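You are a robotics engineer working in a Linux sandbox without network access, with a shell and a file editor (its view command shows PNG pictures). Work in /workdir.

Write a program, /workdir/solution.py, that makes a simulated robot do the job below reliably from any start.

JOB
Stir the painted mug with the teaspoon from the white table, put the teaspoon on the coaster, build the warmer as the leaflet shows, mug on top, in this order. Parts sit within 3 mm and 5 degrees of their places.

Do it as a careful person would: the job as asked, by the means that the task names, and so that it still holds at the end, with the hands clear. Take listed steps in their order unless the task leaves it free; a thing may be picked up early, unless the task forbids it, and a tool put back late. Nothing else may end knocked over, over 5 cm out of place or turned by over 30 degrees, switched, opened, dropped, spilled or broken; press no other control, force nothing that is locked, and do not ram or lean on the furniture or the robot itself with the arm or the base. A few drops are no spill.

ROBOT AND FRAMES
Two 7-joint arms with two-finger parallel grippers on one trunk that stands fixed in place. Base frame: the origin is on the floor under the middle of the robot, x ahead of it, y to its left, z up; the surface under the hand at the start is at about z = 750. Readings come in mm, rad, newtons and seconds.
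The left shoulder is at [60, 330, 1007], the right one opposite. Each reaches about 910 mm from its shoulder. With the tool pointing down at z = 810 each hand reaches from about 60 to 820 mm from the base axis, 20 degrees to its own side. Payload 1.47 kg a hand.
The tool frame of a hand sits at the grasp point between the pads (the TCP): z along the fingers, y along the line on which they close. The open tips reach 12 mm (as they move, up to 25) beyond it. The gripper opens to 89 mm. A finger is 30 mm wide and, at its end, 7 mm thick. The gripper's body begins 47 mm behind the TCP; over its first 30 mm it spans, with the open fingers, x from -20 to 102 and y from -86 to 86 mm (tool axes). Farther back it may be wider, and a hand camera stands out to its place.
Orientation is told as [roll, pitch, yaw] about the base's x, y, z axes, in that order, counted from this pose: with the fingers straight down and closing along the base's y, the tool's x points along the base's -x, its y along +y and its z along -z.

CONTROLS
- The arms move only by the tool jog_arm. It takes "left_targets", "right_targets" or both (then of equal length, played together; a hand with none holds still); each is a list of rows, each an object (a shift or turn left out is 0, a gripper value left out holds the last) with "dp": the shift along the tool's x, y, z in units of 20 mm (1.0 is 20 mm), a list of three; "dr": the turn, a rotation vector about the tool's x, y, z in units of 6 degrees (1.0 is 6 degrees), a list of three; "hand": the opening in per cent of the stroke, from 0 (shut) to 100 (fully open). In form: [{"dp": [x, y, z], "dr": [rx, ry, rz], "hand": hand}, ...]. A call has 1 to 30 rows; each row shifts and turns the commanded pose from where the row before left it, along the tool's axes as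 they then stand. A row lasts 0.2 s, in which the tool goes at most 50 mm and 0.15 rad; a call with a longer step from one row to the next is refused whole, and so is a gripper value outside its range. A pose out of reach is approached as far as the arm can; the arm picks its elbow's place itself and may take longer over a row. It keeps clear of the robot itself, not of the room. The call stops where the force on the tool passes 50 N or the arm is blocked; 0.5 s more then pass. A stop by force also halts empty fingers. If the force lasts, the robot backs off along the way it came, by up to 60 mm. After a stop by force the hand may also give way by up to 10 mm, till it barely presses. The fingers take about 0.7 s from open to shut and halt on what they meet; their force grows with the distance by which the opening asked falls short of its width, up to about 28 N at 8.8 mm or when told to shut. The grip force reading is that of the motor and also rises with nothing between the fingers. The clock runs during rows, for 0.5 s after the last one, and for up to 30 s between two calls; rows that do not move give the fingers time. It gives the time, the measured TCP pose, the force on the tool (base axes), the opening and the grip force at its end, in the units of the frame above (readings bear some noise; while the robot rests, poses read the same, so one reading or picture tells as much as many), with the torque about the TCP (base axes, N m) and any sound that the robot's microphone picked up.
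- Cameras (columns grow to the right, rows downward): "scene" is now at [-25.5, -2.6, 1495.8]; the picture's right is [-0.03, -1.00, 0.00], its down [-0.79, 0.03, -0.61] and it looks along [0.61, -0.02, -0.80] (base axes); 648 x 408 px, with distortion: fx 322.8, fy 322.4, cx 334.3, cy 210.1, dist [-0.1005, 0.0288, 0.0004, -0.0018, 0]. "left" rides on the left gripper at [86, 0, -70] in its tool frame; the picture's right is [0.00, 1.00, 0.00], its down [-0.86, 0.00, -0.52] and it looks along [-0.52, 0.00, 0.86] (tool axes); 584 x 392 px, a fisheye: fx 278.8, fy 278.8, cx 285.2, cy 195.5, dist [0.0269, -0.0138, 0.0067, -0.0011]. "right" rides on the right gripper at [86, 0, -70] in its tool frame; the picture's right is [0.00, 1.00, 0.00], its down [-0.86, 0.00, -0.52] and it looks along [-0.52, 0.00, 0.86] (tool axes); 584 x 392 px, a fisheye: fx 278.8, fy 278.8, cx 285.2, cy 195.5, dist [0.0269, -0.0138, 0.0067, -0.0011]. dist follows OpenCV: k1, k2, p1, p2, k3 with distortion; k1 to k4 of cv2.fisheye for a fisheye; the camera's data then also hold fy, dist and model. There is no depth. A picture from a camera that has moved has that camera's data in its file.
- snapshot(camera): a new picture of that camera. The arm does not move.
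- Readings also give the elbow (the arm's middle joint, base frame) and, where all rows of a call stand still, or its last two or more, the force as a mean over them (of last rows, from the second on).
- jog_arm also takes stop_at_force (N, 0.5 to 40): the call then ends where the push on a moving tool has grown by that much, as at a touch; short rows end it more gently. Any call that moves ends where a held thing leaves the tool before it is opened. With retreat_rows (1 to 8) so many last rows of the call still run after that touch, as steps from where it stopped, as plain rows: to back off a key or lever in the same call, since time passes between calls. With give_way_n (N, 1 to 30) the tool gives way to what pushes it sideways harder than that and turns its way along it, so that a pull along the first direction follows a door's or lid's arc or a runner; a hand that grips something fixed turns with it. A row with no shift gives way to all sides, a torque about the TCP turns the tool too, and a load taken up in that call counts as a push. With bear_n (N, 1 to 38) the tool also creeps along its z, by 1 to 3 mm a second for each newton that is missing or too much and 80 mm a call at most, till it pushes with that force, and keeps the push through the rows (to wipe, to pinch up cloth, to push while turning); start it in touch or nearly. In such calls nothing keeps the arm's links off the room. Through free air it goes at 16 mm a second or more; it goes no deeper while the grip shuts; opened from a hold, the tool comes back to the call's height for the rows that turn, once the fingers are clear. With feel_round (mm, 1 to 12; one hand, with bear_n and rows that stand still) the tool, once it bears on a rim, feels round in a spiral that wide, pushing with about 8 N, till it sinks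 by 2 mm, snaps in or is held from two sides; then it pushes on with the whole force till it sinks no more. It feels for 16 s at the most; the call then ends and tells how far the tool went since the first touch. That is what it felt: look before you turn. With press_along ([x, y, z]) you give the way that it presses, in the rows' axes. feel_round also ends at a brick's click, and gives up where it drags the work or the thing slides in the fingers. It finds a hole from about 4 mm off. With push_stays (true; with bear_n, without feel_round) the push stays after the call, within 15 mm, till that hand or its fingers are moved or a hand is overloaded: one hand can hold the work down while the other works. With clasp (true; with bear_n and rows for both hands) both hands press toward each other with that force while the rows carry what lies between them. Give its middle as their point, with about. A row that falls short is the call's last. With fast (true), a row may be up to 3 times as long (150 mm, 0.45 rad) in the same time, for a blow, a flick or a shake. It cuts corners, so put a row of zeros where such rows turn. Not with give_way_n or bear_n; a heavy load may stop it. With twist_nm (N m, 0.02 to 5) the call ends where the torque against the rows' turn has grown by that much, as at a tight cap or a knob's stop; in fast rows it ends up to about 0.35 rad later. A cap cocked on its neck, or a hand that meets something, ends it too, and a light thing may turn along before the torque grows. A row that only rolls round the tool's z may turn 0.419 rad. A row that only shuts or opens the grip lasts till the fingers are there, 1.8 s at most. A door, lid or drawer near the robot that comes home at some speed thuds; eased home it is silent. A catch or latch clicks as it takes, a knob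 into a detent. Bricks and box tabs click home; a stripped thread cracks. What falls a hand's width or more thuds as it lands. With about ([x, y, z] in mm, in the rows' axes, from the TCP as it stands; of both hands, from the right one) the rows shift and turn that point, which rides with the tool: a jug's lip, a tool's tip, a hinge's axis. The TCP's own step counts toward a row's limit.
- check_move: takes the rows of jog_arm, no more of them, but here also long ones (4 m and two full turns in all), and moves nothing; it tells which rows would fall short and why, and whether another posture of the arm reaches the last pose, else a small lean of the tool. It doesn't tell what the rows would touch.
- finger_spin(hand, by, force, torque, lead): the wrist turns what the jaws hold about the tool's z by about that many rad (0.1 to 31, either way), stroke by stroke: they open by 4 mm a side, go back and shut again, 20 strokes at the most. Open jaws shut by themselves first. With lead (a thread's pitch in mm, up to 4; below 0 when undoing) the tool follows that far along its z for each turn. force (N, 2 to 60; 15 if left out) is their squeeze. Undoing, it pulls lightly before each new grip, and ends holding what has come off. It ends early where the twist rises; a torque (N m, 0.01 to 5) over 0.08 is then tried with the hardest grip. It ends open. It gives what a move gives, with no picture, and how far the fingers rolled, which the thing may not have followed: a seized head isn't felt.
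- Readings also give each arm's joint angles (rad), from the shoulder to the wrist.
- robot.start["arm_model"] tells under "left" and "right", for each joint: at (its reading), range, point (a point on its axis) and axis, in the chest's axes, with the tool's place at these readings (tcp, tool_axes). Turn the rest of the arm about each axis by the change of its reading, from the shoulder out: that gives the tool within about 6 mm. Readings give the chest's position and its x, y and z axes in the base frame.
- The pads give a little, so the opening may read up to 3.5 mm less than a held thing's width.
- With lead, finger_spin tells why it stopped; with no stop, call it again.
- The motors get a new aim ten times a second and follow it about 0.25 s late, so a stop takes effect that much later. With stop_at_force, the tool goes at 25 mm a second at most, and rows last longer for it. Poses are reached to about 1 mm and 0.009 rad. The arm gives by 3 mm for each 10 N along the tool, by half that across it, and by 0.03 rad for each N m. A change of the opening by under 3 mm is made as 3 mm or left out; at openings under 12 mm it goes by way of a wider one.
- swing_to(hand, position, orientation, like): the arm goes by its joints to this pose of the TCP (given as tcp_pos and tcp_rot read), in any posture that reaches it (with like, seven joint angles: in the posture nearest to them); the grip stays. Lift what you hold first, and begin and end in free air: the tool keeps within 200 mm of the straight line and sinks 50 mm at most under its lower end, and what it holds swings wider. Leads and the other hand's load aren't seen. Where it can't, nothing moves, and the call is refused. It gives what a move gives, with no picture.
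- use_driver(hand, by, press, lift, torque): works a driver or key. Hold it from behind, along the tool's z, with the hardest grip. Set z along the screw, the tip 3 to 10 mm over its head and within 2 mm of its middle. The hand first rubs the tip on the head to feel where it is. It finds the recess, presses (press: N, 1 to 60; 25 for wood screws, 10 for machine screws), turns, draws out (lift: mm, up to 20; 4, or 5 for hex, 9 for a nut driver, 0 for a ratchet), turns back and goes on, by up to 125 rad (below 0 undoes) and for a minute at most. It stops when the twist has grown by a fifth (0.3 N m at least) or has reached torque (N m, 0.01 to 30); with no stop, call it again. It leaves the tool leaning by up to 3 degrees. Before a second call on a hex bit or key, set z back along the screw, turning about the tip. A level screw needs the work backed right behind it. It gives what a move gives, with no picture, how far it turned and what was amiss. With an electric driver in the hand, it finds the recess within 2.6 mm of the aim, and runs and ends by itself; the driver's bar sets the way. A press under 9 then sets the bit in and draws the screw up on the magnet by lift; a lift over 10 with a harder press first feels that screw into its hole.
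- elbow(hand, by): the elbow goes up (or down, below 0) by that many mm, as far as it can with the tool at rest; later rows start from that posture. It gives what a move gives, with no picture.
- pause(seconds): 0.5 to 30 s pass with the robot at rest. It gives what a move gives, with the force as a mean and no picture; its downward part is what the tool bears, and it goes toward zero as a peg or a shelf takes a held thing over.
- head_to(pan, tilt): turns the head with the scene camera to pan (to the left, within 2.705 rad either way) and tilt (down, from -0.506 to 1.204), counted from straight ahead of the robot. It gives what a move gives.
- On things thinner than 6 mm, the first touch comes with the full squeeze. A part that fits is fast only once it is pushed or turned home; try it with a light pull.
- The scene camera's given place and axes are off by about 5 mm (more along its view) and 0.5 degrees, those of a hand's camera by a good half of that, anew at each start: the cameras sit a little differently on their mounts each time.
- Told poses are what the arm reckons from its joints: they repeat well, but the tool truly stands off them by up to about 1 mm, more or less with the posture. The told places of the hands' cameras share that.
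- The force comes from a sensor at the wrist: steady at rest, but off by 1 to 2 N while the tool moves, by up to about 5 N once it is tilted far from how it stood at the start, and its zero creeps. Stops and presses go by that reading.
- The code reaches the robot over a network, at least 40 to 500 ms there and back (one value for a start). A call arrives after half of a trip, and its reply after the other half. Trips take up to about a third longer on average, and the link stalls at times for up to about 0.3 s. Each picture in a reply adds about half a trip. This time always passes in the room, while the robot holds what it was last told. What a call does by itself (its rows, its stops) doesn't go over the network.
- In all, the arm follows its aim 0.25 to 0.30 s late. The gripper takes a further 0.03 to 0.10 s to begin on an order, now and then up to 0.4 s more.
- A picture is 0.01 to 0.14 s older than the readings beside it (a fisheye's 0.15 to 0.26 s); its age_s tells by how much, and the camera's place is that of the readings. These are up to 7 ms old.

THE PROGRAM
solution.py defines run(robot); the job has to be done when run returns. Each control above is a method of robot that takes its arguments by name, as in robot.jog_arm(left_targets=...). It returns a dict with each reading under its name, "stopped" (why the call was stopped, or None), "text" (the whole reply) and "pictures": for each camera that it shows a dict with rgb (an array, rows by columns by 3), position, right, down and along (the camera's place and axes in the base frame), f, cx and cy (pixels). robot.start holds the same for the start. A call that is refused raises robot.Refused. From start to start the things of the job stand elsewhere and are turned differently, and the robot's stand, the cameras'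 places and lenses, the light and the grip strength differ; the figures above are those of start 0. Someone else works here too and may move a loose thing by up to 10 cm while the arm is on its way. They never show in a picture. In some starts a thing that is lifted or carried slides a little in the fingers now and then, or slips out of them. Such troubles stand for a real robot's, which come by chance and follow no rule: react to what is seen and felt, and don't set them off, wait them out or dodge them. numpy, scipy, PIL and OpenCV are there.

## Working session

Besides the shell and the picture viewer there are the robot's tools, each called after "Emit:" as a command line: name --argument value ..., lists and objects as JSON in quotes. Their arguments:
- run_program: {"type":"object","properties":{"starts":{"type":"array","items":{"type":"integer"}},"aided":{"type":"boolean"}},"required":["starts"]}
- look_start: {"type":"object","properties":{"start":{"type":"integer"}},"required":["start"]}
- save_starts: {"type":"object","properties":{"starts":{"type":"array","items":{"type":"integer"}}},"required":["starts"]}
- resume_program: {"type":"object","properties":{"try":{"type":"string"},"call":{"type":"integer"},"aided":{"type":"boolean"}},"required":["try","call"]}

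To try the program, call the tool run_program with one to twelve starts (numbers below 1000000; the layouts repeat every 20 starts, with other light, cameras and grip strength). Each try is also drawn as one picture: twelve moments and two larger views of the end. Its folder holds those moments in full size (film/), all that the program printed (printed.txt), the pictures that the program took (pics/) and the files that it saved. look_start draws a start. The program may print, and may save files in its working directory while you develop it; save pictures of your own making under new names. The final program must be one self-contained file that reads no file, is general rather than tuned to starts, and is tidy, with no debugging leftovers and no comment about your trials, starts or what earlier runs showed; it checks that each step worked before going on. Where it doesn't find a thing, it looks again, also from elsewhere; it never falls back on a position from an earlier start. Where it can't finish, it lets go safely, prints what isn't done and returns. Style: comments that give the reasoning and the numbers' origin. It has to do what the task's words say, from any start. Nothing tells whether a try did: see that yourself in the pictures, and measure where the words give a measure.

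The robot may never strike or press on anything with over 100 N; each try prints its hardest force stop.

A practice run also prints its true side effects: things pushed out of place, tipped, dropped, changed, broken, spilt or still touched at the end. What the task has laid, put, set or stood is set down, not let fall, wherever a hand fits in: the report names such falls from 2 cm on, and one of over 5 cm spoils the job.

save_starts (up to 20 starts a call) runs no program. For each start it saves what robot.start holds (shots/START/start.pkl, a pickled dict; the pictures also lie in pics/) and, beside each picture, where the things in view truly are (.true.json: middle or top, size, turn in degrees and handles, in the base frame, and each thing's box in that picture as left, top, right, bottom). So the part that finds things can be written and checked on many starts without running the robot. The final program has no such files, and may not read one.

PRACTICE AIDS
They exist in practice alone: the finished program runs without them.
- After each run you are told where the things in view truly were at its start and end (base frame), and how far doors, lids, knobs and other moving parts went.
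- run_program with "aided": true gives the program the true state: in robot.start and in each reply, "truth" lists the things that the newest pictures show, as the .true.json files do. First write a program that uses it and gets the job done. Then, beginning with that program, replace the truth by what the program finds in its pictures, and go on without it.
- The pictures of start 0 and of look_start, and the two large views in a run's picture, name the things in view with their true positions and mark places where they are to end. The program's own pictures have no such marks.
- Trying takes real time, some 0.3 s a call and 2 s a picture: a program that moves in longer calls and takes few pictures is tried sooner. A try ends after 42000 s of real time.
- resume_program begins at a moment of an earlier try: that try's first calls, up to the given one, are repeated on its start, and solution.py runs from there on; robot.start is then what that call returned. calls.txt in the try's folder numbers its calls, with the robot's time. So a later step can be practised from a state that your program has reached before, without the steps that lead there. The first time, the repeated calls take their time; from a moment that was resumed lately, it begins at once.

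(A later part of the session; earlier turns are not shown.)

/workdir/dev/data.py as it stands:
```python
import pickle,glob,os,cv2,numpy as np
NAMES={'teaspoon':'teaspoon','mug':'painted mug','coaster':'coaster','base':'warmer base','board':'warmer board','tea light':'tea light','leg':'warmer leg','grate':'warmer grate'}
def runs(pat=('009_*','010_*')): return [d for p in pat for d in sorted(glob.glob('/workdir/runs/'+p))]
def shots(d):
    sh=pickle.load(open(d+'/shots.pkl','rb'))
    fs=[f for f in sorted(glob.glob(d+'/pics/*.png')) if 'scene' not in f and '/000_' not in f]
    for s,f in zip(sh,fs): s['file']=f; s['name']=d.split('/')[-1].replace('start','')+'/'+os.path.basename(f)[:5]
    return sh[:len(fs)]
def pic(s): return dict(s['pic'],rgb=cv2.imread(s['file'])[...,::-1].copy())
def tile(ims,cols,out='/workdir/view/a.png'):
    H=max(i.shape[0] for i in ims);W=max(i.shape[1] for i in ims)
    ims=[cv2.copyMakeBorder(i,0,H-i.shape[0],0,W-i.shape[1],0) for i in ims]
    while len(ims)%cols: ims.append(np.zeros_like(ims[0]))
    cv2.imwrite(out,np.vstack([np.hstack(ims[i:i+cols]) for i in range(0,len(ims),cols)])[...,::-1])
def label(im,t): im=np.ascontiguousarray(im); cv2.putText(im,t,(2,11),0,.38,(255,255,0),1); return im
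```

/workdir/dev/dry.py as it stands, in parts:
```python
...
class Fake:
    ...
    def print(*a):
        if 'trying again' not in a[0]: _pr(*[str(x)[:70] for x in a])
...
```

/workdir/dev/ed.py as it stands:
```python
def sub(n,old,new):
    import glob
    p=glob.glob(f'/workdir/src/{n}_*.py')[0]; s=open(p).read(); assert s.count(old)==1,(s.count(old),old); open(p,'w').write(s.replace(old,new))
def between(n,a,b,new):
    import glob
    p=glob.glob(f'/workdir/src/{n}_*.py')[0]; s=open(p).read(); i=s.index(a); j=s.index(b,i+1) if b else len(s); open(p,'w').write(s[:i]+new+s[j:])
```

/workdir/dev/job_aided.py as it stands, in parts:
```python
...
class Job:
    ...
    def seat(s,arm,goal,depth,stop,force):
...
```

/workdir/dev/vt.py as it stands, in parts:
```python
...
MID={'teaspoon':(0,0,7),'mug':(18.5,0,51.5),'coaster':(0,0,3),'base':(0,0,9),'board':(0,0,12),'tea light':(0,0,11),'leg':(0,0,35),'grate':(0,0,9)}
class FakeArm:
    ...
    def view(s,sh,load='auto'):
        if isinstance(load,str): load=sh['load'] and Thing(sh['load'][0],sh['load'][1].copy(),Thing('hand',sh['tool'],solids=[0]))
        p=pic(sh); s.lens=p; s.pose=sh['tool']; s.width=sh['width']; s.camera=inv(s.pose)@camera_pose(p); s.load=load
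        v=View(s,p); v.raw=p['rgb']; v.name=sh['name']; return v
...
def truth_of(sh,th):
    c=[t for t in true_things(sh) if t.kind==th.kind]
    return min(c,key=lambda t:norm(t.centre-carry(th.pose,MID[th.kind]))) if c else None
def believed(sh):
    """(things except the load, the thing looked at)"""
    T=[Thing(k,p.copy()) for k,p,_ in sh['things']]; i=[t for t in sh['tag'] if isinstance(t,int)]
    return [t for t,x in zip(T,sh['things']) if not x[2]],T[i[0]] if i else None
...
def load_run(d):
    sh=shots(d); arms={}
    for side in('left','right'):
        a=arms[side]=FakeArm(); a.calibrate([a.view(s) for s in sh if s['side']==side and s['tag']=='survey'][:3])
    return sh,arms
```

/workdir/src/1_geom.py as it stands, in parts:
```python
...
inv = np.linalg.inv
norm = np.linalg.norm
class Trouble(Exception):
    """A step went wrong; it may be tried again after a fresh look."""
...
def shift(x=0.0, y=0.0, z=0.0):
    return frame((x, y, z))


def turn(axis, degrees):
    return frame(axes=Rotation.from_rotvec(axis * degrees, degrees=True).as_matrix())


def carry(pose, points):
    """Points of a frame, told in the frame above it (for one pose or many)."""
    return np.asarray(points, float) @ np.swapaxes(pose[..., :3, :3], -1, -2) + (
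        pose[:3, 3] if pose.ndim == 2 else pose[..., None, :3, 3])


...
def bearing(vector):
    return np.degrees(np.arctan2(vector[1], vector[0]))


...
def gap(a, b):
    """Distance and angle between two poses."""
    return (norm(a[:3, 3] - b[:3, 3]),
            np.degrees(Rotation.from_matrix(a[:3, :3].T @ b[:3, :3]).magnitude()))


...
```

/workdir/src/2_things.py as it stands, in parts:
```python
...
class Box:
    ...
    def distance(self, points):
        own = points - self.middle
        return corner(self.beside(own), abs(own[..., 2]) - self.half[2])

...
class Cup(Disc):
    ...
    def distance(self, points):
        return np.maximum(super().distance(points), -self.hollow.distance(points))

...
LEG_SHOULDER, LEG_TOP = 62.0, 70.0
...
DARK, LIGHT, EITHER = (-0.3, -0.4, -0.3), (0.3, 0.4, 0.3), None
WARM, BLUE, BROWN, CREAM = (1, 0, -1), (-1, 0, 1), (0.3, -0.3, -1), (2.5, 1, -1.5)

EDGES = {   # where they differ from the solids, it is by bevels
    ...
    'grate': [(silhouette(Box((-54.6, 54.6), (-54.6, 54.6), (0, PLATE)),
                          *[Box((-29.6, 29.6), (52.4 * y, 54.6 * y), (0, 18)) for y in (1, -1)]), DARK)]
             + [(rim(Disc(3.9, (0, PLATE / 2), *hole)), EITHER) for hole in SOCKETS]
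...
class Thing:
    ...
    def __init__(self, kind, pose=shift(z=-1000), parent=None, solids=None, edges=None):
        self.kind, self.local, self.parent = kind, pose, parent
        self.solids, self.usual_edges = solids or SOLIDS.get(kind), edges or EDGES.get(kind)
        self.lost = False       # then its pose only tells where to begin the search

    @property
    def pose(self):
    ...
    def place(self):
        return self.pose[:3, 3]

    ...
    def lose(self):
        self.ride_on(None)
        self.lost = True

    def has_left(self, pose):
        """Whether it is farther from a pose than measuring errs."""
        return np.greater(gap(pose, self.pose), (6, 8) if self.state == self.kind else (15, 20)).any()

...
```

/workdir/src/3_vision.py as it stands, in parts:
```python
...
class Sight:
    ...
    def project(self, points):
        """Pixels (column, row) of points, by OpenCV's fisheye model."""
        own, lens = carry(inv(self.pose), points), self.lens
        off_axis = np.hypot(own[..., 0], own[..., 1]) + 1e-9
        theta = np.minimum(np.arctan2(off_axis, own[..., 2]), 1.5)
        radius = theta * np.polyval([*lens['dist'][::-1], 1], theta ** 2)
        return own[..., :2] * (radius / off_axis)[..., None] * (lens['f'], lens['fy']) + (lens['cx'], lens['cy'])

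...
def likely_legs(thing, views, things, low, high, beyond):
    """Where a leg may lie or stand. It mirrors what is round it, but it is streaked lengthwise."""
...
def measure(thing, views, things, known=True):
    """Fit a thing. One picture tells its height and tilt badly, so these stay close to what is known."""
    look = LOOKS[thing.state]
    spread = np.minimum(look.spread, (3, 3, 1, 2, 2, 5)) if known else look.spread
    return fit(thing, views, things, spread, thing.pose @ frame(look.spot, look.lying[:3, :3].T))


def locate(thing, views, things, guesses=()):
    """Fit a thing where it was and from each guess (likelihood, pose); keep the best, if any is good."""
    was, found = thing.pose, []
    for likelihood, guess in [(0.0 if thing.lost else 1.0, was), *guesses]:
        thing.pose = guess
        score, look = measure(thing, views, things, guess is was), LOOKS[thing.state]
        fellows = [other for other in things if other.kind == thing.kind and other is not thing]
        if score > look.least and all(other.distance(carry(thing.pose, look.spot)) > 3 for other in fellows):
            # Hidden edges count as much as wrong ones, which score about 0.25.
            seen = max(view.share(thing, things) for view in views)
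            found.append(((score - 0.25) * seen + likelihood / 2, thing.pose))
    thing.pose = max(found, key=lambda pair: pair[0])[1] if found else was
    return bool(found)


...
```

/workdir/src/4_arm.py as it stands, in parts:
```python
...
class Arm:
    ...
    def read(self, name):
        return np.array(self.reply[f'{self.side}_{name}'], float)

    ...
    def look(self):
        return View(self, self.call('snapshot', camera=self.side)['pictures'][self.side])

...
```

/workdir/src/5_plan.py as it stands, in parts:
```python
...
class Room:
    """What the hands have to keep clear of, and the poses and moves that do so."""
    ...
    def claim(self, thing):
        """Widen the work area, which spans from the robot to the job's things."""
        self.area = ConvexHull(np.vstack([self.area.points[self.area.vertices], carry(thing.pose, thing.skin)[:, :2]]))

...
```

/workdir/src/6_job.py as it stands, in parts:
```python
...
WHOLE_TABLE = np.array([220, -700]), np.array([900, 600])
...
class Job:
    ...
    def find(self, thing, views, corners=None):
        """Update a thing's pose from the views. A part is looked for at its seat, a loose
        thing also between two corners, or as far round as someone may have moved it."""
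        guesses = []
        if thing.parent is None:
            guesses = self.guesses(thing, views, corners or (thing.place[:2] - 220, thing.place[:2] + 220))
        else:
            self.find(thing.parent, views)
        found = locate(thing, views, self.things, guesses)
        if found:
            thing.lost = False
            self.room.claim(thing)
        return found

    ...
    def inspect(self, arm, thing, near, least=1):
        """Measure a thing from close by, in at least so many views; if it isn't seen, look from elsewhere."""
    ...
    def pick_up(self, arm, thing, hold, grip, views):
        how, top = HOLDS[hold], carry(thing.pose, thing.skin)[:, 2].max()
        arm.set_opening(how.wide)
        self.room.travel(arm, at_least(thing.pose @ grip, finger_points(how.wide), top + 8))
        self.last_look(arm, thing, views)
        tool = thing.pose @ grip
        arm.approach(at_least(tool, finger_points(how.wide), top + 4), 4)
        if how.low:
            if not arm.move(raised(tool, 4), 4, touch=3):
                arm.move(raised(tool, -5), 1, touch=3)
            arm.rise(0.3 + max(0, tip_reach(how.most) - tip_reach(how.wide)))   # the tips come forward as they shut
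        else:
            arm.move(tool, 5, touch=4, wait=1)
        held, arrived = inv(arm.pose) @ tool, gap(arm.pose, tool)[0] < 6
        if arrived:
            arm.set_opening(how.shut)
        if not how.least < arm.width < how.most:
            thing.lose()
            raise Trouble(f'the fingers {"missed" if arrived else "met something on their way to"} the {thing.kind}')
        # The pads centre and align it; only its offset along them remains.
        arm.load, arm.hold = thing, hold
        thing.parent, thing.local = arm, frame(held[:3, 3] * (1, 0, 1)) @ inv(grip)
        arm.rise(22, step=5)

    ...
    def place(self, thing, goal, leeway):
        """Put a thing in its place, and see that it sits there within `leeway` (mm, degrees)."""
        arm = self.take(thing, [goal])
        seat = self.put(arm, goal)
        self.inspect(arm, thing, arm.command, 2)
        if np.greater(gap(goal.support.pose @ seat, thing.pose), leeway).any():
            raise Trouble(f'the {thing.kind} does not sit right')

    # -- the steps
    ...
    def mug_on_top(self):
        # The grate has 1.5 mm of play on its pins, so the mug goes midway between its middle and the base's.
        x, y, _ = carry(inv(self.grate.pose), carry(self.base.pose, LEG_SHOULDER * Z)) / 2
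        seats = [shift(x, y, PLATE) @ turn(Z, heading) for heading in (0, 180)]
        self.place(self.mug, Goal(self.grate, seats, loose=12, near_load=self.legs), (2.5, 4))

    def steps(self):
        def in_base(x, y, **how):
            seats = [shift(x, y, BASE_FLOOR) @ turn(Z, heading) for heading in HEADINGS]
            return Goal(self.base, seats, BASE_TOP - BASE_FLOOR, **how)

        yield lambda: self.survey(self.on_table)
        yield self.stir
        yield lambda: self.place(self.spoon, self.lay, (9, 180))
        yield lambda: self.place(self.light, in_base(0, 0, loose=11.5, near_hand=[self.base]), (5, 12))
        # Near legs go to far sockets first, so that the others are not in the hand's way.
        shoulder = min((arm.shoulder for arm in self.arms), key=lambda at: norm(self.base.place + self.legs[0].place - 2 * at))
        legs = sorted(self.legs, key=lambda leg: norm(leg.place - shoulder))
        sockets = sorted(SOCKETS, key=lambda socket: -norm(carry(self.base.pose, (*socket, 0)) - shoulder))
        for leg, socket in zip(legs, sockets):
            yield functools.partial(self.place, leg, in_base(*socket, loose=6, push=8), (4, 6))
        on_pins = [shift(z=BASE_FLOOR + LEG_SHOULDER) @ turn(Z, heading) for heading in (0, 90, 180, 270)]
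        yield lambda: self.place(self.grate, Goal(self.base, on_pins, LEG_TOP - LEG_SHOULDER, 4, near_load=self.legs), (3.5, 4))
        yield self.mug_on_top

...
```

View /workdir/view/a.png

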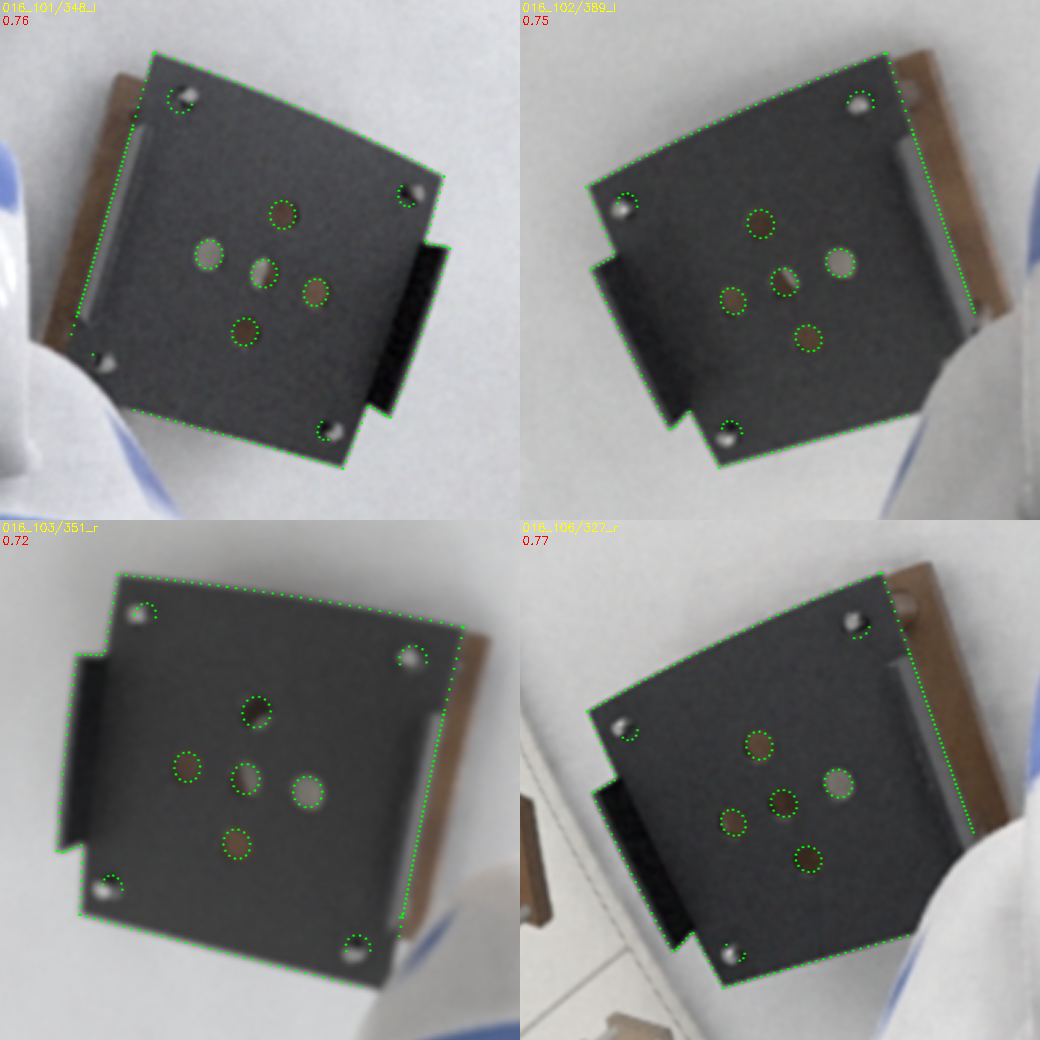

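```bash
cd /workdir && cat > /tmp/e.py <<'E'
exec(open('dev/ed.py').read())
sub(2,"for y in (1, -1)]), DARK)]","for y in (1, -1)]), BLACK)]")
sub(2,"WARM, BLUE, BROWN, CREAM = (1, 0, -1), (-1, 0, 1), (0.3, -0.3, -1), (2.5, 1, -1.5)",
"WARM, BLUE, BROWN, CREAM = (1, 0, -1), (-1, 0, 1), (0.3, -0.3, -1), (2.5, 1, -1.5)\nBLACK = (-0.9, -0.1, 0)     # against wood, it shows in the red")
sub(2,"""        self.lost = False       # then its pose only tells where to begin the search
""","""        self.lost = False       # then its pose only tells where to begin the search
        self.settled = False    # seen to sit in its place, so its height and tilt are known
""")
sub(2,"""        self.lost = True
""","""        self.lost, self.settled = True, False

    def settle(self, seat):
        \"\"\"Keep the measured shift and turn, but take height and tilt from its seat.\"\"\"
        self.local = shift(*self.local[:2, 3], seat[2, 3]) @ turn(Z, bearing(self.local[:3, 0]))
        self.settled = True
""")
sub(3,"""    spread = np.minimum(look.spread, (3, 3, 1, 2, 2, 5)) if known else look.spread
""","""    doubt = (3, 3, 0, 0, 0, 5) if thing.settled else (3, 3, 1, 2, 2, 5)
    spread = np.minimum(look.spread, doubt) if known else look.spread
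""")
sub(6,"""        else:
            self.find(thing.parent, views)
""","""        else:
            measured = thing.pose
            self.find(thing.parent, views)
            if thing.settled and not thing.has_left(measured):
                thing.pose = measured       # it hides its parent, whose fit is the poorer one
""")
E
python3 /tmp/e.py; python3 /tmp/m2.py | grep grate; cat > /tmp/m4.py <<'E'
import sys; sys.path.insert(0,'dev')
from data import *
for d in runs(['010_*','016_*','020_*']):
    o=[]
    for s in shots(d):
        g=[t for t in s['truth'] if t['name']=='warmer grate' and abs(t['centre'][2]-825)<1]; b=[t for t in s['truth'] if t['name']=='warmer base']
        if g and b:
            x=(int(g[0]['centre'][0]-b[0]['centre'][0]),int(g[0]['centre'][1]-b[0]['centre'][1]),int((g[0]['yaw']-b[0]['yaw']+45)%90-45))
            if x not in o[-1:]: o.append(x)
    if o: print(d[-9:],*o,end='; ')
E
python3 /tmp/m4.py | tr -d ' '
```

```text
('grate', 'hole') 1283 ok 0.91 [-1.71 -0.24  0.53]
('grate', 'mid') 3458 ok 0.97 [-0.25  0.19  0.61]
('grate', 'x z0') 564 ok 0.95 [-0.55 -0.15  0.34]
('grate', 'x z3') 3152 ok 0.99 [-0.37 -0.01  0.31]
('grate', 'y55 z0') 1128 ok 0.79 [-2.38 -1.61  0.12]
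('grate', 'y55 z18') 1812 ok 0.97 [-0.43 -0.02  0.35]
('grate', 'y55 z3') 1413 ok 0.98 [-0.45  0.01  0.41]
0_start10(-1,0,0);0_start13(0,0,-1);0_start17(-1,1,0);0_start21(1,0,0);0_start25(-1,1,0);10_start8(0,1,0);10_start9(0,-2,0);_start100(-1,-1,0);_start101(0,1,0);_start102(0,0,0)(0,0,1);_start103(-1,0,0);_start106(1,1,-1);_start107(1,1,0);_start112(0,0,0)(0,1,0);_start114(-1,-1,0)(-2,-1,0);_start119(0,-1,0)(1,0,0)(0,0,0)(1,0,0)(0,0,0)(1,0,-1);_start121(0,-1,0)(0,-1,-1)(0,0,-1)(1,0,0);_start123(1,0,0)(1,1,0);_start124(1,0,0)(0,-1,0)(0,0,-1)(1,0,-1)(0,0,0);_start125(1,1,0)(0,1,0)(-1,1,0)(-1,0,0)(-1,0,1)(-1,0,0)(-2,0,0);
```

```bash
cd /workdir; ls start0/pics runs/020_start126 runs/020_start126/film; python3 -c "
import json;d=json.load(open('shots/0/pics/000_scene.true.json'));print(json.dumps(d)[:1800])"
```

```text
runs/020_start126:
calls.txt
film
film.png
log.txt
pics
printed.txt
shots.pkl
solution.py

runs/020_start126/film:
00_0s.png
01_61s.png
02_122s.png
03_173s.png
04_271s.png
05_418s.png
06_654s.png
07_858s.png
08_1063s.png
09_1247s.png
10_1540s.png
11_1839s.png

start0/pics:
000_left.json
000_left.png
000_right.json
000_right.png
000_scene.json
000_scene.png
{"time_s": 0.0, "things": [{"name": "teaspoon", "centre": [462.0, 1.0, 757.0], "size": [140.0, 29.0, 14.0], "yaw": 44.0, "tilt": 0, "foot_top_z": [750.0, 764.0], "handles": [[448.0, -12.0, 757.0]], "box": [306, 212, 343, 244]}, {"name": "painted mug", "centre": [549.0, 145.0, 801.0], "size": [118.0, 81.0, 103.0], "yaw": -6.0, "tilt": 0, "foot_top_z": [750.0, 853.0], "handles": [[603.0, 139.0, 816.0]], "box": [253, 173, 287, 221]}, {"name": "coaster", "centre": [616.0, -244.0, 753.0], "size": [100.0, 100.0, 6.0], "yaw": -38.0, "tilt": 0, "foot_top_z": [750.0, 756.0], "box": [387, 173, 420, 198]}, {"name":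 "warmer base", "centre": [633.0, -31.0, 759.0], "size": [112.0, 112.0, 18.0], "yaw": 0.0, "tilt": 0, "foot_top_z": [750.0, 768.0], "box": [316, 166, 354, 197]}, {"name": "warmer leg", "centre": [542.0, 347.0, 793.0], "size": [12.0, 12.0, 70.0], "yaw": -90.0, "tilt": 0, "foot_top_z": [758.0, 828.0], "box": [197, 192, 207, 207]}, {"name": "warmer leg", "centre": [582.0, 347.0, 793.0], "size": [12.0, 12.0, 70.0], "yaw": -90.0, "tilt": 0, "foot_top_z": [758.0, 828.0], "box": [201, 182, 209, 196]}, {"name": "warmer leg", "centre": [542.0, 311.0, 793.0], "size": [12.0, 12.0, 70.0], "yaw": -90.0, "tilt": 0, "foot_top_z": [758.0, 828.0], "box": [210, 192, 219, 207]}, {"name": "warmer leg", "centre": [582.0, 311.0, 793.0], "size": [12.0, 12.0, 70.0], "yaw": -90.0, "tilt": 0, "foot_top_z": [758.0, 828.0], "box": [213, 181, 221, 196]}, {"name": "tea light", "centre": [546.0, 252.0, 769.0], "size": [38.0, 38.0, 22.0], "yaw": 8.0, "tilt": 0, "foot_top_z": [758.0, 780.0], "box": [230, 197, 245, 211]}, {"name": "warmer grate", "centre": [675.0, 305.0, 775.0], "size": [110.0, 110.0, 19.0], "yaw": -90.0, "tilt": 0, "foot_top_z": [766.0, 785.0], "box": [207, 159, 247, 186]}, {"name": "wa
```

View /workdir/start0/pics/000_scene.png

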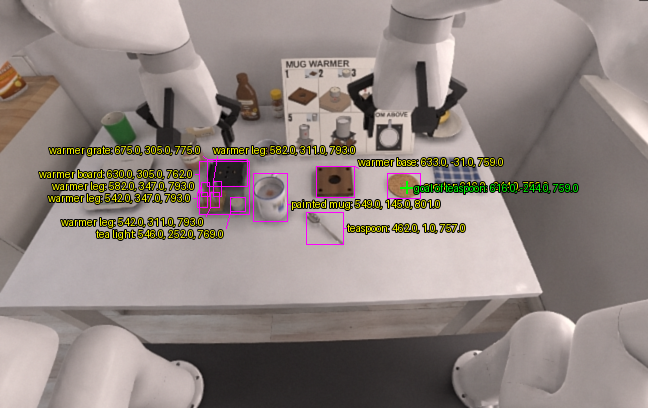

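```bash
cd /workdir && cat > /tmp/e.py <<'E'
exec(open('dev/ed.py').read())
sub(6,"""            measured = thing.pose
            self.find(thing.parent, views)
            if thing.settled and not thing.has_left(measured):
                thing.pose = measured       # it hides its parent, whose fit is the poorer one
""","""            was = thing.parent.pose
            self.find(thing.parent, views)
            if thing is self.grate and not thing.parent.has_left(was):
                thing.parent.pose = was     # the grate hides too much of it for a better fit
""")
sub(6,"""        arm.load, arm.hold = thing, hold
""","""        arm.load, arm.hold = thing, hold
""")
sub(6,"""        self.inspect(arm, thing, arm.command, 2)
        if np.greater(gap(goal.support.pose @ seat, thing.pose), leeway).any():
            raise Trouble(f'the {thing.kind} does not sit right')
""","""        # A second view tells how deep a part has gone in; a mere shift shows best from above alone.
        self.inspect(arm, thing, arm.command, 2 if goal.depth else 1)
        if np.greater(gap(goal.support.pose @ seat, thing.pose), leeway).any():
            raise Trouble(f'the {thing.kind} does not sit right')
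        thing.settle(seat)
""")
sub(6,"""carry(inv(self.grate.pose), carry(self.base.pose, LEG_SHOULDER * Z)) / 2""","""carry(inv(self.grate.pose), self.base.place).clip(-1.5, 1.5) / 2""")
sub(6,"near_load=self.legs), (3.5, 4))","near_load=self.legs), (4, 4))")
sub(6,"near_load=self.legs), (2.5, 4))","near_load=self.legs), (2, 3.5))")
E
python3 /tmp/e.py; dev/M 020 126 | awk '/INJECT leg/{n++} n==2' | grep -v '^ *[0-9]* [lr] [0-9]* [^a-gi-su-vx-z]*$' | cut -c1-170 | head -90
```

```text
INJECT leg 19
PRINT the leg slipped out of the fingers; trying again
 372 r 6 [473.5 -175.3 934.5] h -41 t 12 w 14.0 heard: thud
MISS leg 0.35 share 1.00 [456. -158.4 753.6] moved 0.0 0.0 ERR [-51.8 -38.1 -7.5] tilt 37/0
MISS leg 0.33 share 1.00 [456. -158.4 753.6] moved 0.0 0.0 ERR [-51.8 -38.1 -7.5] tilt 37/0
MISS leg 0.31 share 1.00 [456. -158.4 753.6] moved 0.0 0.0 ERR [-51.8 -38.1 -7.5] tilt 37/0
MISS leg 0.31 share 1.00 [456. -158.4 753.6] moved 0.0 0.0 ERR [-51.8 -38.1 -7.5] tilt 37/0
LOC leg 0.45 share 0.56 [578.9 -117.8 770.2] moved 130.5 117.1 ERR [21.1 14.6 -21.1] tilt 94/0
PLAN tipped leg base None
PLAN tipped leg table None
PLAN tipped leg table None
PLAN leg by its ends table None
PLAN leg by its ends table left -86 12
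 415 r elbow [398.3 -640.1 1077.2] h -20 t 0 w 88.8
MISS leg 0.42 share 0.64 [578.9 -117.8 770.2] moved 0.0 0.0 ERR [21.1 14.6 -21.1] tilt 94/0
LOC leg 0.44 share 0.53 [510.7 -124.7 760.4] moved 69.2 178.2 ERR [22.6 11.8 -26.9] tilt 87/0
PLAN tipped leg base None
PLAN tipped leg table None
PLAN tipped leg table None
PLAN leg by its ends table None
PLAN leg by its ends table None
PLAN mug table right 133 0
LOC mug 0.85 share 1.00 [606.6 -31.4 749.7] moved 0.4 2.6 err [-0.5 1.6 0.2] tilt 0/0 dyaw -2.1
LOC mug 0.80 share 1.00 [607. -31.8 750.1] moved 0.7 2.5 err [-0.7 0.6 0.6] tilt 0/0 dyaw 0.4
HELD mug 79.9
 447 r 15 [429.7 -0.2 831.9] h -30 t 0 w 79.9 @15 touch
PRINT no hand had the reach and the room for the leg; trying again
LOC leg 0.47 share 0.38 [475.9 95.3 762.8] moved 223.1 7.9 ERR [-12.2 229. -27.1] tilt 91/0
PLAN tipped leg base None
PLAN tipped leg table None
PLAN tipped leg table left -2 -13
 462 r swing_to [400.5 -640.2 1079.7] h -20 t 0 w 88.8
 466 l elbow [452.8 95. 918.6] h -2 t 12 w 88.3
MISS leg 0.30 share 1.00 [475.9 95.3 762.8] moved 0.0 0.0 ERR [-12.2 229. -27.1] tilt 91/0
MISS leg 0.32 share 0.95 [475.9 95.3 762.8] moved 0.0 0.0 ERR [-12.2 229. -27.1] tilt 91/0
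MISS leg 0.28 share 0.96 [475.9 95.3 762.8] moved 0.0 0.0 ERR [-12.2 229. -27.1] tilt 91/0
LOC leg 0.49 share 0.45 [476.2 146.4 770.] moved 51.6 6.8 ERR [-11.8 282. -20.] tilt 92/0
PLAN tipped leg base None
PLAN tipped leg table None
PLAN tipped leg table None
PLAN leg by its ends table None
PLAN leg by its ends table left 91 0
 489 l elbow [399.6 640.3 1083.1] h 20 t 0 w 88.3
 491 l swing_to [399.6 640.2 1080.2] h 20 t 0 w 88.3
LOC leg 0.61 share 0.35 [476.5 151. 769.1] moved 4.7 0.9 ERR [-11.5 286.1 -20.8] tilt 91/0
HELD leg by its ends 65.9
 512 l 15 [395.5 -207.8 787.9] h -90 t 12 w 65.9 @5 touch
PLAN tipped leg base left 180 -30
MISS leg 0.36 share 1.00 [430.5 -210.3 776.4] moved 0.0 0.0 ERR [-127.5 -75.4 -12.6] tilt 90/0
MISS leg 0.39 share 1.00 [430.5 -210.3 776.4] moved 0.0 0.0 ERR [-127.5 -75.4 -12.6] tilt 90/0
MISS leg 0.40 share 1.00 [430.5 -210.3 776.4] moved 0.0 0.0 ERR [-127.5 -75.4 -12.6] tilt 90/0
LOC leg 0.46 share 0.00 [531.7 197.2 758.9] moved 420.2 179.8 ERR [8.7 332.2 4.9] tilt 0/0
PLAN leg base right 90 24
 538 r elbow [512.8 113.1 930.6] h 75 t 0 w 88.8
MISS leg 0.01 share 1.00 [531.7 197.2 758.9] moved 0.0 0.0 ERR [8.7 332.2 4.9] tilt 0/0
MISS leg 0.01 share 0.72 [531.7 197.2 758.9] moved 0.0 0.0 ERR [8.7 332.2 4.9] tilt 0/0
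MISS leg 0.01 share 0.71 [531.7 197.2 758.9] moved 0.0 0.0 ERR [8.7 332.2 4.9] tilt 0/0
LOC leg 0.58 share 1.00 [499.7 422.6 752.6] moved 227.8 85.8 ERR [10.2 548.2 -33.1] tilt 85/0
PLAN tipped leg base None
PLAN tipped leg table None
PLAN tipped leg table left 164 -35
 551 r elbow [403.2 -640. 1083.1] h -20 t 0 w 88.8
 553 r swing_to [399.8 -640. 1079.6] h -20 t 0 w 88.8
MISS leg 0.22 share 1.00 [499.7 422.6 752.6] moved 0.0 0.0 ERR [10.2 548.2 -33.1] tilt 85/0
MISS leg 0.26 share 1.00 [499.7 422.6 752.6] moved 0.0 0.0 ERR [10.2 548.2 -33.1] tilt 85/0
MISS leg 0.22 share 1.00 [499.7 422.6 752.6] moved 0.0 0.0 ERR [10.2 548.2 -33.1] tilt 85/0
MISS leg 0.43 share 1.00 [499.7 422.6 752.6] moved 0.0 0.0 ERR [10.2 548.2 -33.1] tilt 85/0
LOC leg 0.55 share 0.31 [441.6 -204.1 756.6] moved 629.4 80.8 ERR [-85.3 -103.8 -31.3] tilt 88/0
PRINT no grip brings the leg to its place; trying again
PLAN tipped leg base right 264 -34
MISS leg 0.36 share 1.00 [441.6 -204.1 756.6] moved 0.0 0.0 ERR [-85.3 -103.8 -31.3] tilt 88/0
MISS leg 0.39 share 1.00 [441.6 -204.1 756.6] moved 0.0 0.0 ERR [-85.3 -103.8 -31.3] tilt 88/0
MISS leg 0.39 share 1.00 [441.6 -204.1 756.6] moved 0.0 0.0 ERR [-85.3 -103.8 -31.3] tilt 88/0
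MISS leg 0.40 share 1.00 [441.6 -204.1 756.6] moved 0.0 0.0 ERR [-85.3 -103.8 -31.3] tilt 88/0
 626 l elbow [400.1 638.8 1077.3] h 20 t 0 w 88.8
MISS leg 0.42 share 0.24 [441.6 -204.1 756.6] moved 0.0 0.0 ERR [-85.3 -103.8 -31.3] tilt 88/0
LOC leg 0.45 share 0.74 [427.8 -274.2 756.7] moved 71.5 177.0 ERR [-93.1 -104.2 -33.7] tilt 92/0
PLAN tipped leg base left 87 -23
MISS leg 0.35 share 1.00 [427.8 -274.2 756.7] moved 0.0 0.0 ERR [-93.1 -104.2 -33.7] tilt 92/0
MISS leg 0.43 share 1.00 [427.8 -274.2 756.7] moved 0.0 0.0 ERR [-93.1 -104.2 -33.7] tilt 92/0
MISS leg 0.41 share 1.00 [427.8 -274.2 756.7] moved 0.0 0.0 ERR [-93.1 -104.2 -33.7] tilt 92/0
MISS leg 0.43 share 1.00 [427.8 -274.2 756.7] moved 0.0 0.0 ERR [-93.1 -104.2 -33.7] tilt 92/0
 683 l swing_to [400.6 640. 1080.] h 20 t 0 w 88.8
LOC leg 0.44 share 0.00 [433.9 -213.1 762.1] moved 61.6 91.9 ERR [-123.7 -76.9 -21.9] tilt 82/0
PLAN tipped leg base left 178 -28
LOC leg 0.49 share 1.00 [431.7 -213.1 762.1] moved 2.1 0.9 ERR [-125.8 -76.9 -21.3] tilt 81/0
MISS leg 0.36 share 1.00 [431.7 -213.1 762.1] moved 0.0 0.0 ERR [-125.8 -76.9 -21.3] tilt 81/0
PRINT the leg seems to have been moved; trying again
PLAN tipped leg base left 178 -27
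LOC leg 0.48 share 1.00 [431.4 -213.5 761.7] moved 0.7 0.6 ERR [-126.1 -77.2 -21.4] tilt 80/0
```

```bash
cd /workdir && cat > /tmp/e.py <<'E'
exec(open('dev/ed.py').read())
sub(3,"""        fellows = [other for other in things if other.kind == thing.kind and other is not thing]
        if score > look.least and all(other.distance(carry(thing.pose, look.spot)) > 3 for other in fellows):
""","""        rivals = [other for other in things if other is not thing and thing.kind == 'leg']  # their edges may pass for it
        if score > look.least and all(other.distance(carry(thing.pose, look.spot)) > 2 for other in rivals):
""")
E
python3 /tmp/e.py
dev/M 020 120 | awk '/INJECT leg/{n++} n>=1' | grep -v '^ *[0-9]* [lr] [0-9]* [^a-gi-su-vx-z]*$' | grep -v 'elbow\|swing_to\|None\|check' | cut -c1-150 | grep -B22 -A12 -m1 'fingers missed'
```

```text
INJECT leg 10
PRINT the leg slipped out of the fingers; trying again
MISS leg 0.29 share 1.00 [541.5 81.5 753.9] moved 0.0 0.0 ERR [34.4 -72.9 17.] tilt 42/90
MISS leg 0.25 share 1.00 [541.5 81.5 753.9] moved 0.0 0.0 ERR [34.4 -72.9 17.] tilt 42/90
MISS leg 0.18 share 1.00 [541.5 81.5 753.9] moved 0.0 0.0 ERR [34.4 -72.9 17.] tilt 42/90
MISS leg 0.18 share 1.00 [541.5 81.5 753.9] moved 0.0 0.0 ERR [34.4 -72.9 17.] tilt 42/90
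LOC leg 0.64 share 1.00 [590.6 -352.8 758.8] moved 437.1 88.8 ERR [-86.5 -314.8 -31.6] tilt 92/0
PLAN tipped leg table right 270 46
LOC leg 0.48 share 1.00 [593.7 -411.4 754.1] moved 58.8 178.1 ERR [-84.3 -303.4 -35.5] tilt 91/0
PLAN tipped leg base right -88 49
LOC leg 0.55 share 1.00 [594.1 -342.2 754.8] moved 69.2 174.6 ERR [-85.2 -304.1 -34.4] tilt 90/0
PLAN tipped leg table right 266 48
LOC leg 0.54 share 1.00 [594.9 -342.9 754.6] moved 1.1 0.6 ERR [-84.7 -304.8 -34.6] tilt 90/0
LOC leg 0.58 share 1.00 [594.2 -343.4 754.6] moved 0.9 0.8 ERR [-84.9 -305.4 -34.6] tilt 90/0
 342 r 9 [594.2 -354.2 780.3] h 266 t 48 w 27.6 @4 touch
PRINT the fingers missed the leg; trying again
LOC leg 0.56 share 1.00 [586. -354. 754.9] moved 13.8 2.6 ERR [-91.9 -316. -34.3] tilt 90/0
PLAN tipped leg table right 269 48
LOC leg 0.51 share 1.00 [585.3 -352.5 755.2] moved 1.7 0.9 ERR [-92.1 -314.5 -34.4] tilt 91/0
LOC leg 0.57 share 1.00 [584.9 -354. 755.2] moved 1.6 0.2 ERR [-92.4 -316. -34.3] tilt 91/0
 374 r 9 [585.1 -363.9 780.2] h 269 t 47 w 27.6 @5 touch
PRINT the fingers missed the leg; trying again
LOC leg 0.52 share 1.00 [578.2 -357.4 755.6] moved 8.9 3.7 ERR [-97.1 -319.4 -33.7] tilt 91/0
PLAN tipped leg table right -87 47
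LOC leg 0.50 share 1.00 [577.1 -358.2 754.9] moved 1.5 0.8 ERR [-97.7 -320.1 -34.4] tilt 90/0
LOC leg 0.53 share 1.00 [576.7 -358.3 755.] moved 0.3 0.8 ERR [-97.6 -320.2 -34.6] tilt 91/0
 406 r 9 [577.9 -369.4 779.7] h -86 t 48 w 27.6 @4 touch
PRINT the fingers missed the leg; trying again
```

```bash
cd /workdir && cat > /tmp/m5.py <<'E'
exec(open('/workdir/dev/vt.py').read())
sh,arms=load_run('/workdir/runs/020_start120')
ims=[]
for s in sh:
    if 250<s['n']<345:
        L=[t for t in s['truth'] if t['name']=='warmer leg' and t['tilt']>40]
        print(s['n'],s['side'],s['tag'],[(t['centre'],t['yaw']) for t in L])
        v=arms[s['side']].view(s); im=v.raw.copy()
        for t in L: cv2.circle(im,tuple(v.project(np.array([t['centre']]))[0].astype(int)),45,(255,0,0),1)
        cv2.circle(im,tuple(v.project(np.array([[594,-375,755]]))[0].astype(int)),45,(0,255,0),1)
        ims.append(label(cv2.resize(im,None,fx=.66,fy=.66,interpolation=cv2.INTER_AREA),str(s['n'])))
tile(ims[:9]+ims[-3:],3)
E
python3 /tmp/m5.py
```

```text
254 right ['last_look', 6, 'take', 'place'] []
267 right ['inspect', 6, 'take', 'place'] [([530.0, 150.0, 763.0], -69.0)]
270 right ['inspect', 6, 'take', 'place'] [([530.0, 150.0, 763.0], -69.0)]
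273 right ['inspect', 6, 'take', 'place'] [([530.0, 150.0, 763.0], -69.0)]
276 right ['inspect', 6, 'take', 'place'] [([530.0, 150.0, 763.0], -69.0)]
285 right ['inspect', 6, 'take', 'place'] [([530.0, 150.0, 763.0], -69.0)]
290 left survey [([530.0, 150.0, 763.0], -69.0)]
293 left survey [([530.0, 150.0, 763.0], -69.0)]
296 left survey [([530.0, 150.0, 763.0], -69.0)]
301 right survey [([530.0, 150.0, 763.0], -69.0)]
304 right survey [([530.0, 150.0, 763.0], -69.0)]
307 right survey [([530.0, 150.0, 763.0], -69.0)]
310 right ['inspect', 6, 'take', 'place'] [([530.0, 150.0, 763.0], -69.0)]
313 right ['inspect', 6, 'take', 'place'] [([530.0, 150.0, 763.0], -69.0)]
316 right ['inspect', 6, 'take', 'place'] [([530.0, 150.0, 763.0], -69.0)]
319 right ['inspect', 6, 'take', 'place'] [([530.0, 150.0, 763.0], -69.0)]
322 right ['inspect', 6, 'take', 'place'] [([530.0, 150.0, 763.0], -69.0)]
325 right ['inspect', 6, 'take', 'place'] [([530.0, 150.0, 763.0], -69.0)]
328 right ['inspect', 6, 'take', 'place'] [([530.0, 150.0, 763.0], -69.0)]
331 right ['inspect', 6, 'take', 'place'] [([530.0, 150.0, 763.0], -69.0)]
334 right ['inspect', 6, 'take', 'place'] [([530.0, 150.0, 763.0], -69.0)]
338 right ['last_look', 6, 'take', 'place'] [([530.0, 150.0, 763.0], -69.0)]
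```

View /workdir/view/a.png

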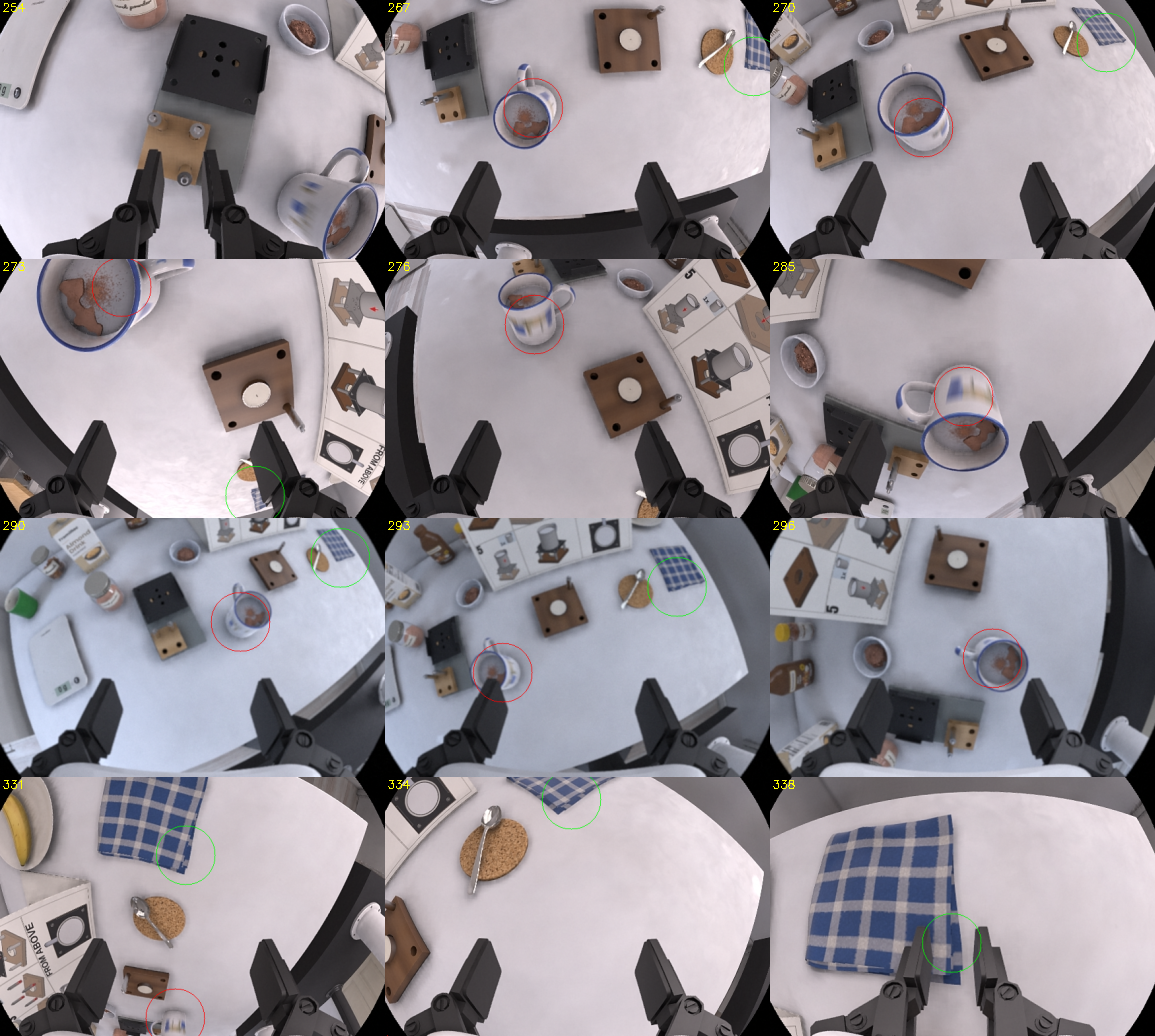

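```bash
cd /workdir; cat > /tmp/m6.py <<'E'
exec(open('/workdir/dev/vt.py').read())
for d in runs(['020_*']):
    sh,arms=load_run(d); G=[]; last=None
    for s in sh[6:]:
        if s['tag']=='survey':
            if last is not None: G[-1].append(s)
            continue
        T,th=believed(s)
        if th is None or th.kind!='leg' or 'take' not in s['tag']: last=None; continue
        t=truth_of(s,th)
        if t is not None and norm(t.centre-carry(th.pose,MID['leg']))<12: last=None; continue
        if last is None or not np.allclose(last,th.pose): G.append([])
        G[-1].append(s); last=th.pose
    for g in [g for g in G if len(g)>=3][:3]:
      for gg in ([g[:3]]+[g]*(len(g)>8)):
        T,th=believed(gg[0]); V=[arms[s['side']].view(s) for s in gg]; room=Room(T,[])
        for t in T:
            if t is not th: room.claim(t)
        C=WHOLE_TABLE if len(gg)>8 else (th.place[:2]-220,th.place[:2]+220)
        out=[]
        for lk,P in likely_legs(th,V,T,*C,room.beyond):
            th.pose=P; sc=measure(th,V,T,False); c=carry(th.pose,MID['leg'])
            if min(o.distance(c) for o in T if o is not th)<2: continue
            ok=min([norm(t['centre']-c) for s in gg for t in s['truth'] if t['name']=='warmer leg']+[99])<14
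            if ok or sc>.38: out.append((ok,round(lk,2),round(sc,2)))
        best={}
        for ok,lk,sc in out: best[ok,lk]=max(best.get((ok,lk),0),sc)
        print(d[-3:],gg[0]['n'],len(gg),*[f"{'T' if k[0] else 'f'}{k[1]:.2f}/{v:.2f}" for k,v in best.items()],flush=True)
E
timeout 560 python3 /tmp/m6.py
```

```text
119 264 3 T0.38/0.56
119 329 3 T0.41/0.53
119 372 3 T0.31/0.55
120 267 3
120 267 11 f0.34/0.44 f0.31/0.65
120 310 3 f0.15/0.41 f0.25/0.49
120 319 3 f0.26/0.43
121 268 3 T0.42/0.53
121 360 3 T0.33/0.51
121 451 3 T0.23/0.60
122 302 3 f0.23/0.40 T0.43/0.50
122 380 3 T0.52/0.53
123 218 3 T0.36/0.75
123 320 3 T0.28/0.50
124 127 3 T0.39/0.60 f0.29/0.43
124 146 3 T0.42/0.58
124 294 3 T0.29/0.34 f0.11/0.39
125 243 3 T0.33/0.50
125 398 3 T0.44/0.57 f0.15/0.38
125 504 3 T0.29/0.49 f0.24/0.57
126 243 3
126 376 3
126 376 11 f0.26/0.40
126 419 3 f0.24/0.42
```

```bash
cd /workdir && dev/L 020 126 | sed 's/ j \[[^]]*\]//' | grep -B7 -A12 'tea light slipped' | cut -c1-150; echo; dev/L 020 125 | sed 's/ j \[[^]]*\]//' | grep -B6 -A12 'mug slipped' | cut -c1-150
```

```text
LOC tea light first 0.80 best 0.80 share 1.00 [494.9 123.6 759.4] moved 1.8 3.3 err [0.1 0.8 1.4] tilt 6/0
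 . 128 660 210.8 l 2 [492.9 120.4 817.] h 90 t 29 F [-0.2 0.3 -0.4] w 51.9
 . 129 661 211.8 l 2 [491.9 120.6 815.8] h 90 t 29 F [-0.2 0.1 -0.3] w 51.9
 . 130 662 212.8 l 2 [492.8 120.6 815.8] h 90 t 29 F [0. 0.1 -0.5] w 51.9
 . 131 663 214.7 l 6 [492.8 120.3 793.8] h 90 t 29 F [0. 0.1 -0.2] w 51.9
 . 132 666 216.4 l 1 [493. 120. 794.9] h 91 t 29 F [-0.7 0.5 2.2] w 37.9
 . 133 668 217.8 l 5 [493.3 120. 816.1] h 90 t 29 F [-0.2 0. -0.5] w 28.0 @5 the held thing left the tool
PRINT the tea light slipped out of the fingers; trying again
 . 134 669 218.8 l 1 [493.3 120.1 816.] h 90 t 29 F [-0.1 0.1 -0.5] w 42.0
 . 135 671 220.1 l 3 [493.2 120.8 845.7] h 90 t 29 F [-0.1 0.1 -0.5] w 42.0
 . 136 672 221.3 l 1 [493.3 120.7 845.7] h 90 t 29 F [0. 0.2 -0.4] w 88.8
 . 138 674 223.8 l 7 [496.6 89.2 895.5] h 91 t 0 F [-0.1 -0.1 0.1] w 88.8
 . 139 snap 25 ['inspect', 4, 'take', 'place']
 . 141 679 227.3 l 12 [462.8 -6. 876.9] h 76 t 48 F [-0.3 0.7 -1.] w 88.8
 . 142 snap 26 ['inspect', 4, 'take', 'place']
 . 144 685 232.5 l 20 [462.4 122.2 895.6] h 1 t 0 F [0.4 0. 0.3] w 88.8
 . 145 snap 27 ['inspect', 4, 'take', 'place']
LOC tea light first 0.94 best 0.97 share 1.00 [497.6 122.8 758.6] moved 4.4 4.9 err [0.1 -0.2 0.5] tilt 2/0
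PLAN tea light base left 90 24
 . 147 691 236.8 l 15 [497.4 89.3 892.6] h 90 t 0 F [0.3 0. 0.2] w 88.8
--
 . 154 702 243.9 l 5 [496. 121.8 793.4] h 90 t 28 F [0.2 0.2 -0.2] w 51.9
 . 155 704 245.4 l 1 [496. 121.7 793.6] h 90 t 28 F [0. 0. -0.1] w 37.9
 . 156 706 247.1 l 5 [496.7 122.1 816.] h 90 t 28 F [-0.1 0.1 -0.4] w 37.9
HELD tea light 37.9
INJECT tea light 1
 . 158 709 249.4 l 5 [495.3 79.7 885.6] h 77 t 28 F [-0.1 0.2 -0.5] w 41.6
 . 159 710 250.6 l 1 [494.9 79.4 885.8] h 77 t 27 F [-0.2 0. -0.5] w 0.0
PRINT the tea light slipped out of the fingers; trying again
 . 160 711 251.7 l 1 [494.9 79.4 885.8] h 77 t 27 F [-0.2 0.2 -0.4] w 14.0
 . 161 713 252.9 l 3 [494.9 79.7 916.3] h 77 t 27 F [0. 0.1 -0.5] w 14.0
 . 162 714 254.3 l 1 [494.9 79.8 916.1] h 77 t 27 F [0.1 0.2 -0.6] w 88.8
 . 164 717 256.6 l 6 [485.6 26.8 930.1] h 77 t 12 F [0.1 0.3 0.] w 88.8
 . 165 snap 30 ['inspect', 4, 'take', 'place']
 . 167 721 259.7 l 10 [419.6 -67.5 920.7] h 62 t 48 F [-0.4 0.8 -1.1] w 88.8
 . 168 snap 31 ['inspect', 4, 'take', 'place']
 . 170 726 264.9 l 20 [464.7 84.1 889.1] h -13 t 0 F [0.1 -0.2 0.2] w 88.8
 . 171 snap 32 ['inspect', 4, 'take', 'place']
LOC tea light first 0.13 best 0.98 share 1.00 [502.9 121.4 759.2] moved 37.8 27.0 err [-0.4 -1.2 1.2] tilt 2/0
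PLAN tea light base right 90 -2
 . 173 734 270.9 l 23 [399.2 640.4 1079.4] h 20 t 0 F [0.2 -0.2 0.1] w 88.8

 . 668 2253 1059.9 r 2 [621.3 -226.8 941.6] h 89 t -2 F [0.2 -0.1 -0.4] w 88.8
 . 669 2257 1062.5 r 10 [620.5 -227.1 900.8] h 88 t -1 F [0.1 0.1 -0.4] w 88.8
 . 670 2318 1064.1 r 1 [620.7 -227.1 901.] h 88 t -1 F [0.5 0.1 -0.5] w 80.3
 . 671 2324 1065.7 r 5 [620.1 -226.8 922.3] h 88 t -2 F [0.2 0.2 -6.5] w 79.9
HELD mug 79.9
 . 673 2385 1067.5 r 17 [609.9 -223.3 955.3] h 87 t -1 F [0.2 0.3 -0.3] w 0.0 @5 the held thing left the tool
PRINT the mug slipped out of the fingers; trying again
 . 674 2421 1068.6 r 1 [610. -223.1 954.6] h 87 t -1 F [0.2 0.1 -0.5] w 14.1
 . 675 2423 1070.2 r 5 [610. -224.1 1005.4] h 87 t -1 F [0.1 0.2 -0.5] w 14.1
 . 676 2425 1071.6 r 1 [610.1 -224.1 1005.1] h 87 t -1 F [0. 0.3 -0.6] w 88.8
 . 678 2428 1073.5 r 5 [608.7 -256.9 1035.9] h 87 t 0 F [-0.1 0.2 -0.6] w 88.8
 . 679 snap 129 ['inspect', 0, 'take', 'place']
 . 681 2434 1076.6 r 10 [601.5 -387. 1067.5] h 87 t 48 F [0.1 0.2 -0.7] w 88.8
 . 682 snap 130 ['inspect', 0, 'take', 'place']
 . 684 2441 1082.0 r 22 [576.9 -222. 1036.] h -3 t 0 F [0.1 0.3 -0.5] w 88.8
 . 685 snap 131 ['inspect', 0, 'take', 'place']
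LOC mug first 0.74 best 0.75 share 1.00 [623.2 -227.4 819.7] moved 12.0 4.3 err [-0. 0.1 1.2] tilt 0/0 dyaw -0.3
PLAN mug grate right 91 0
 . 687 2451 1087.6 r 16 [624.4 -261.9 1034.5] h 90 t 0 F [0. 0.2 -0.6] w 88.8
```

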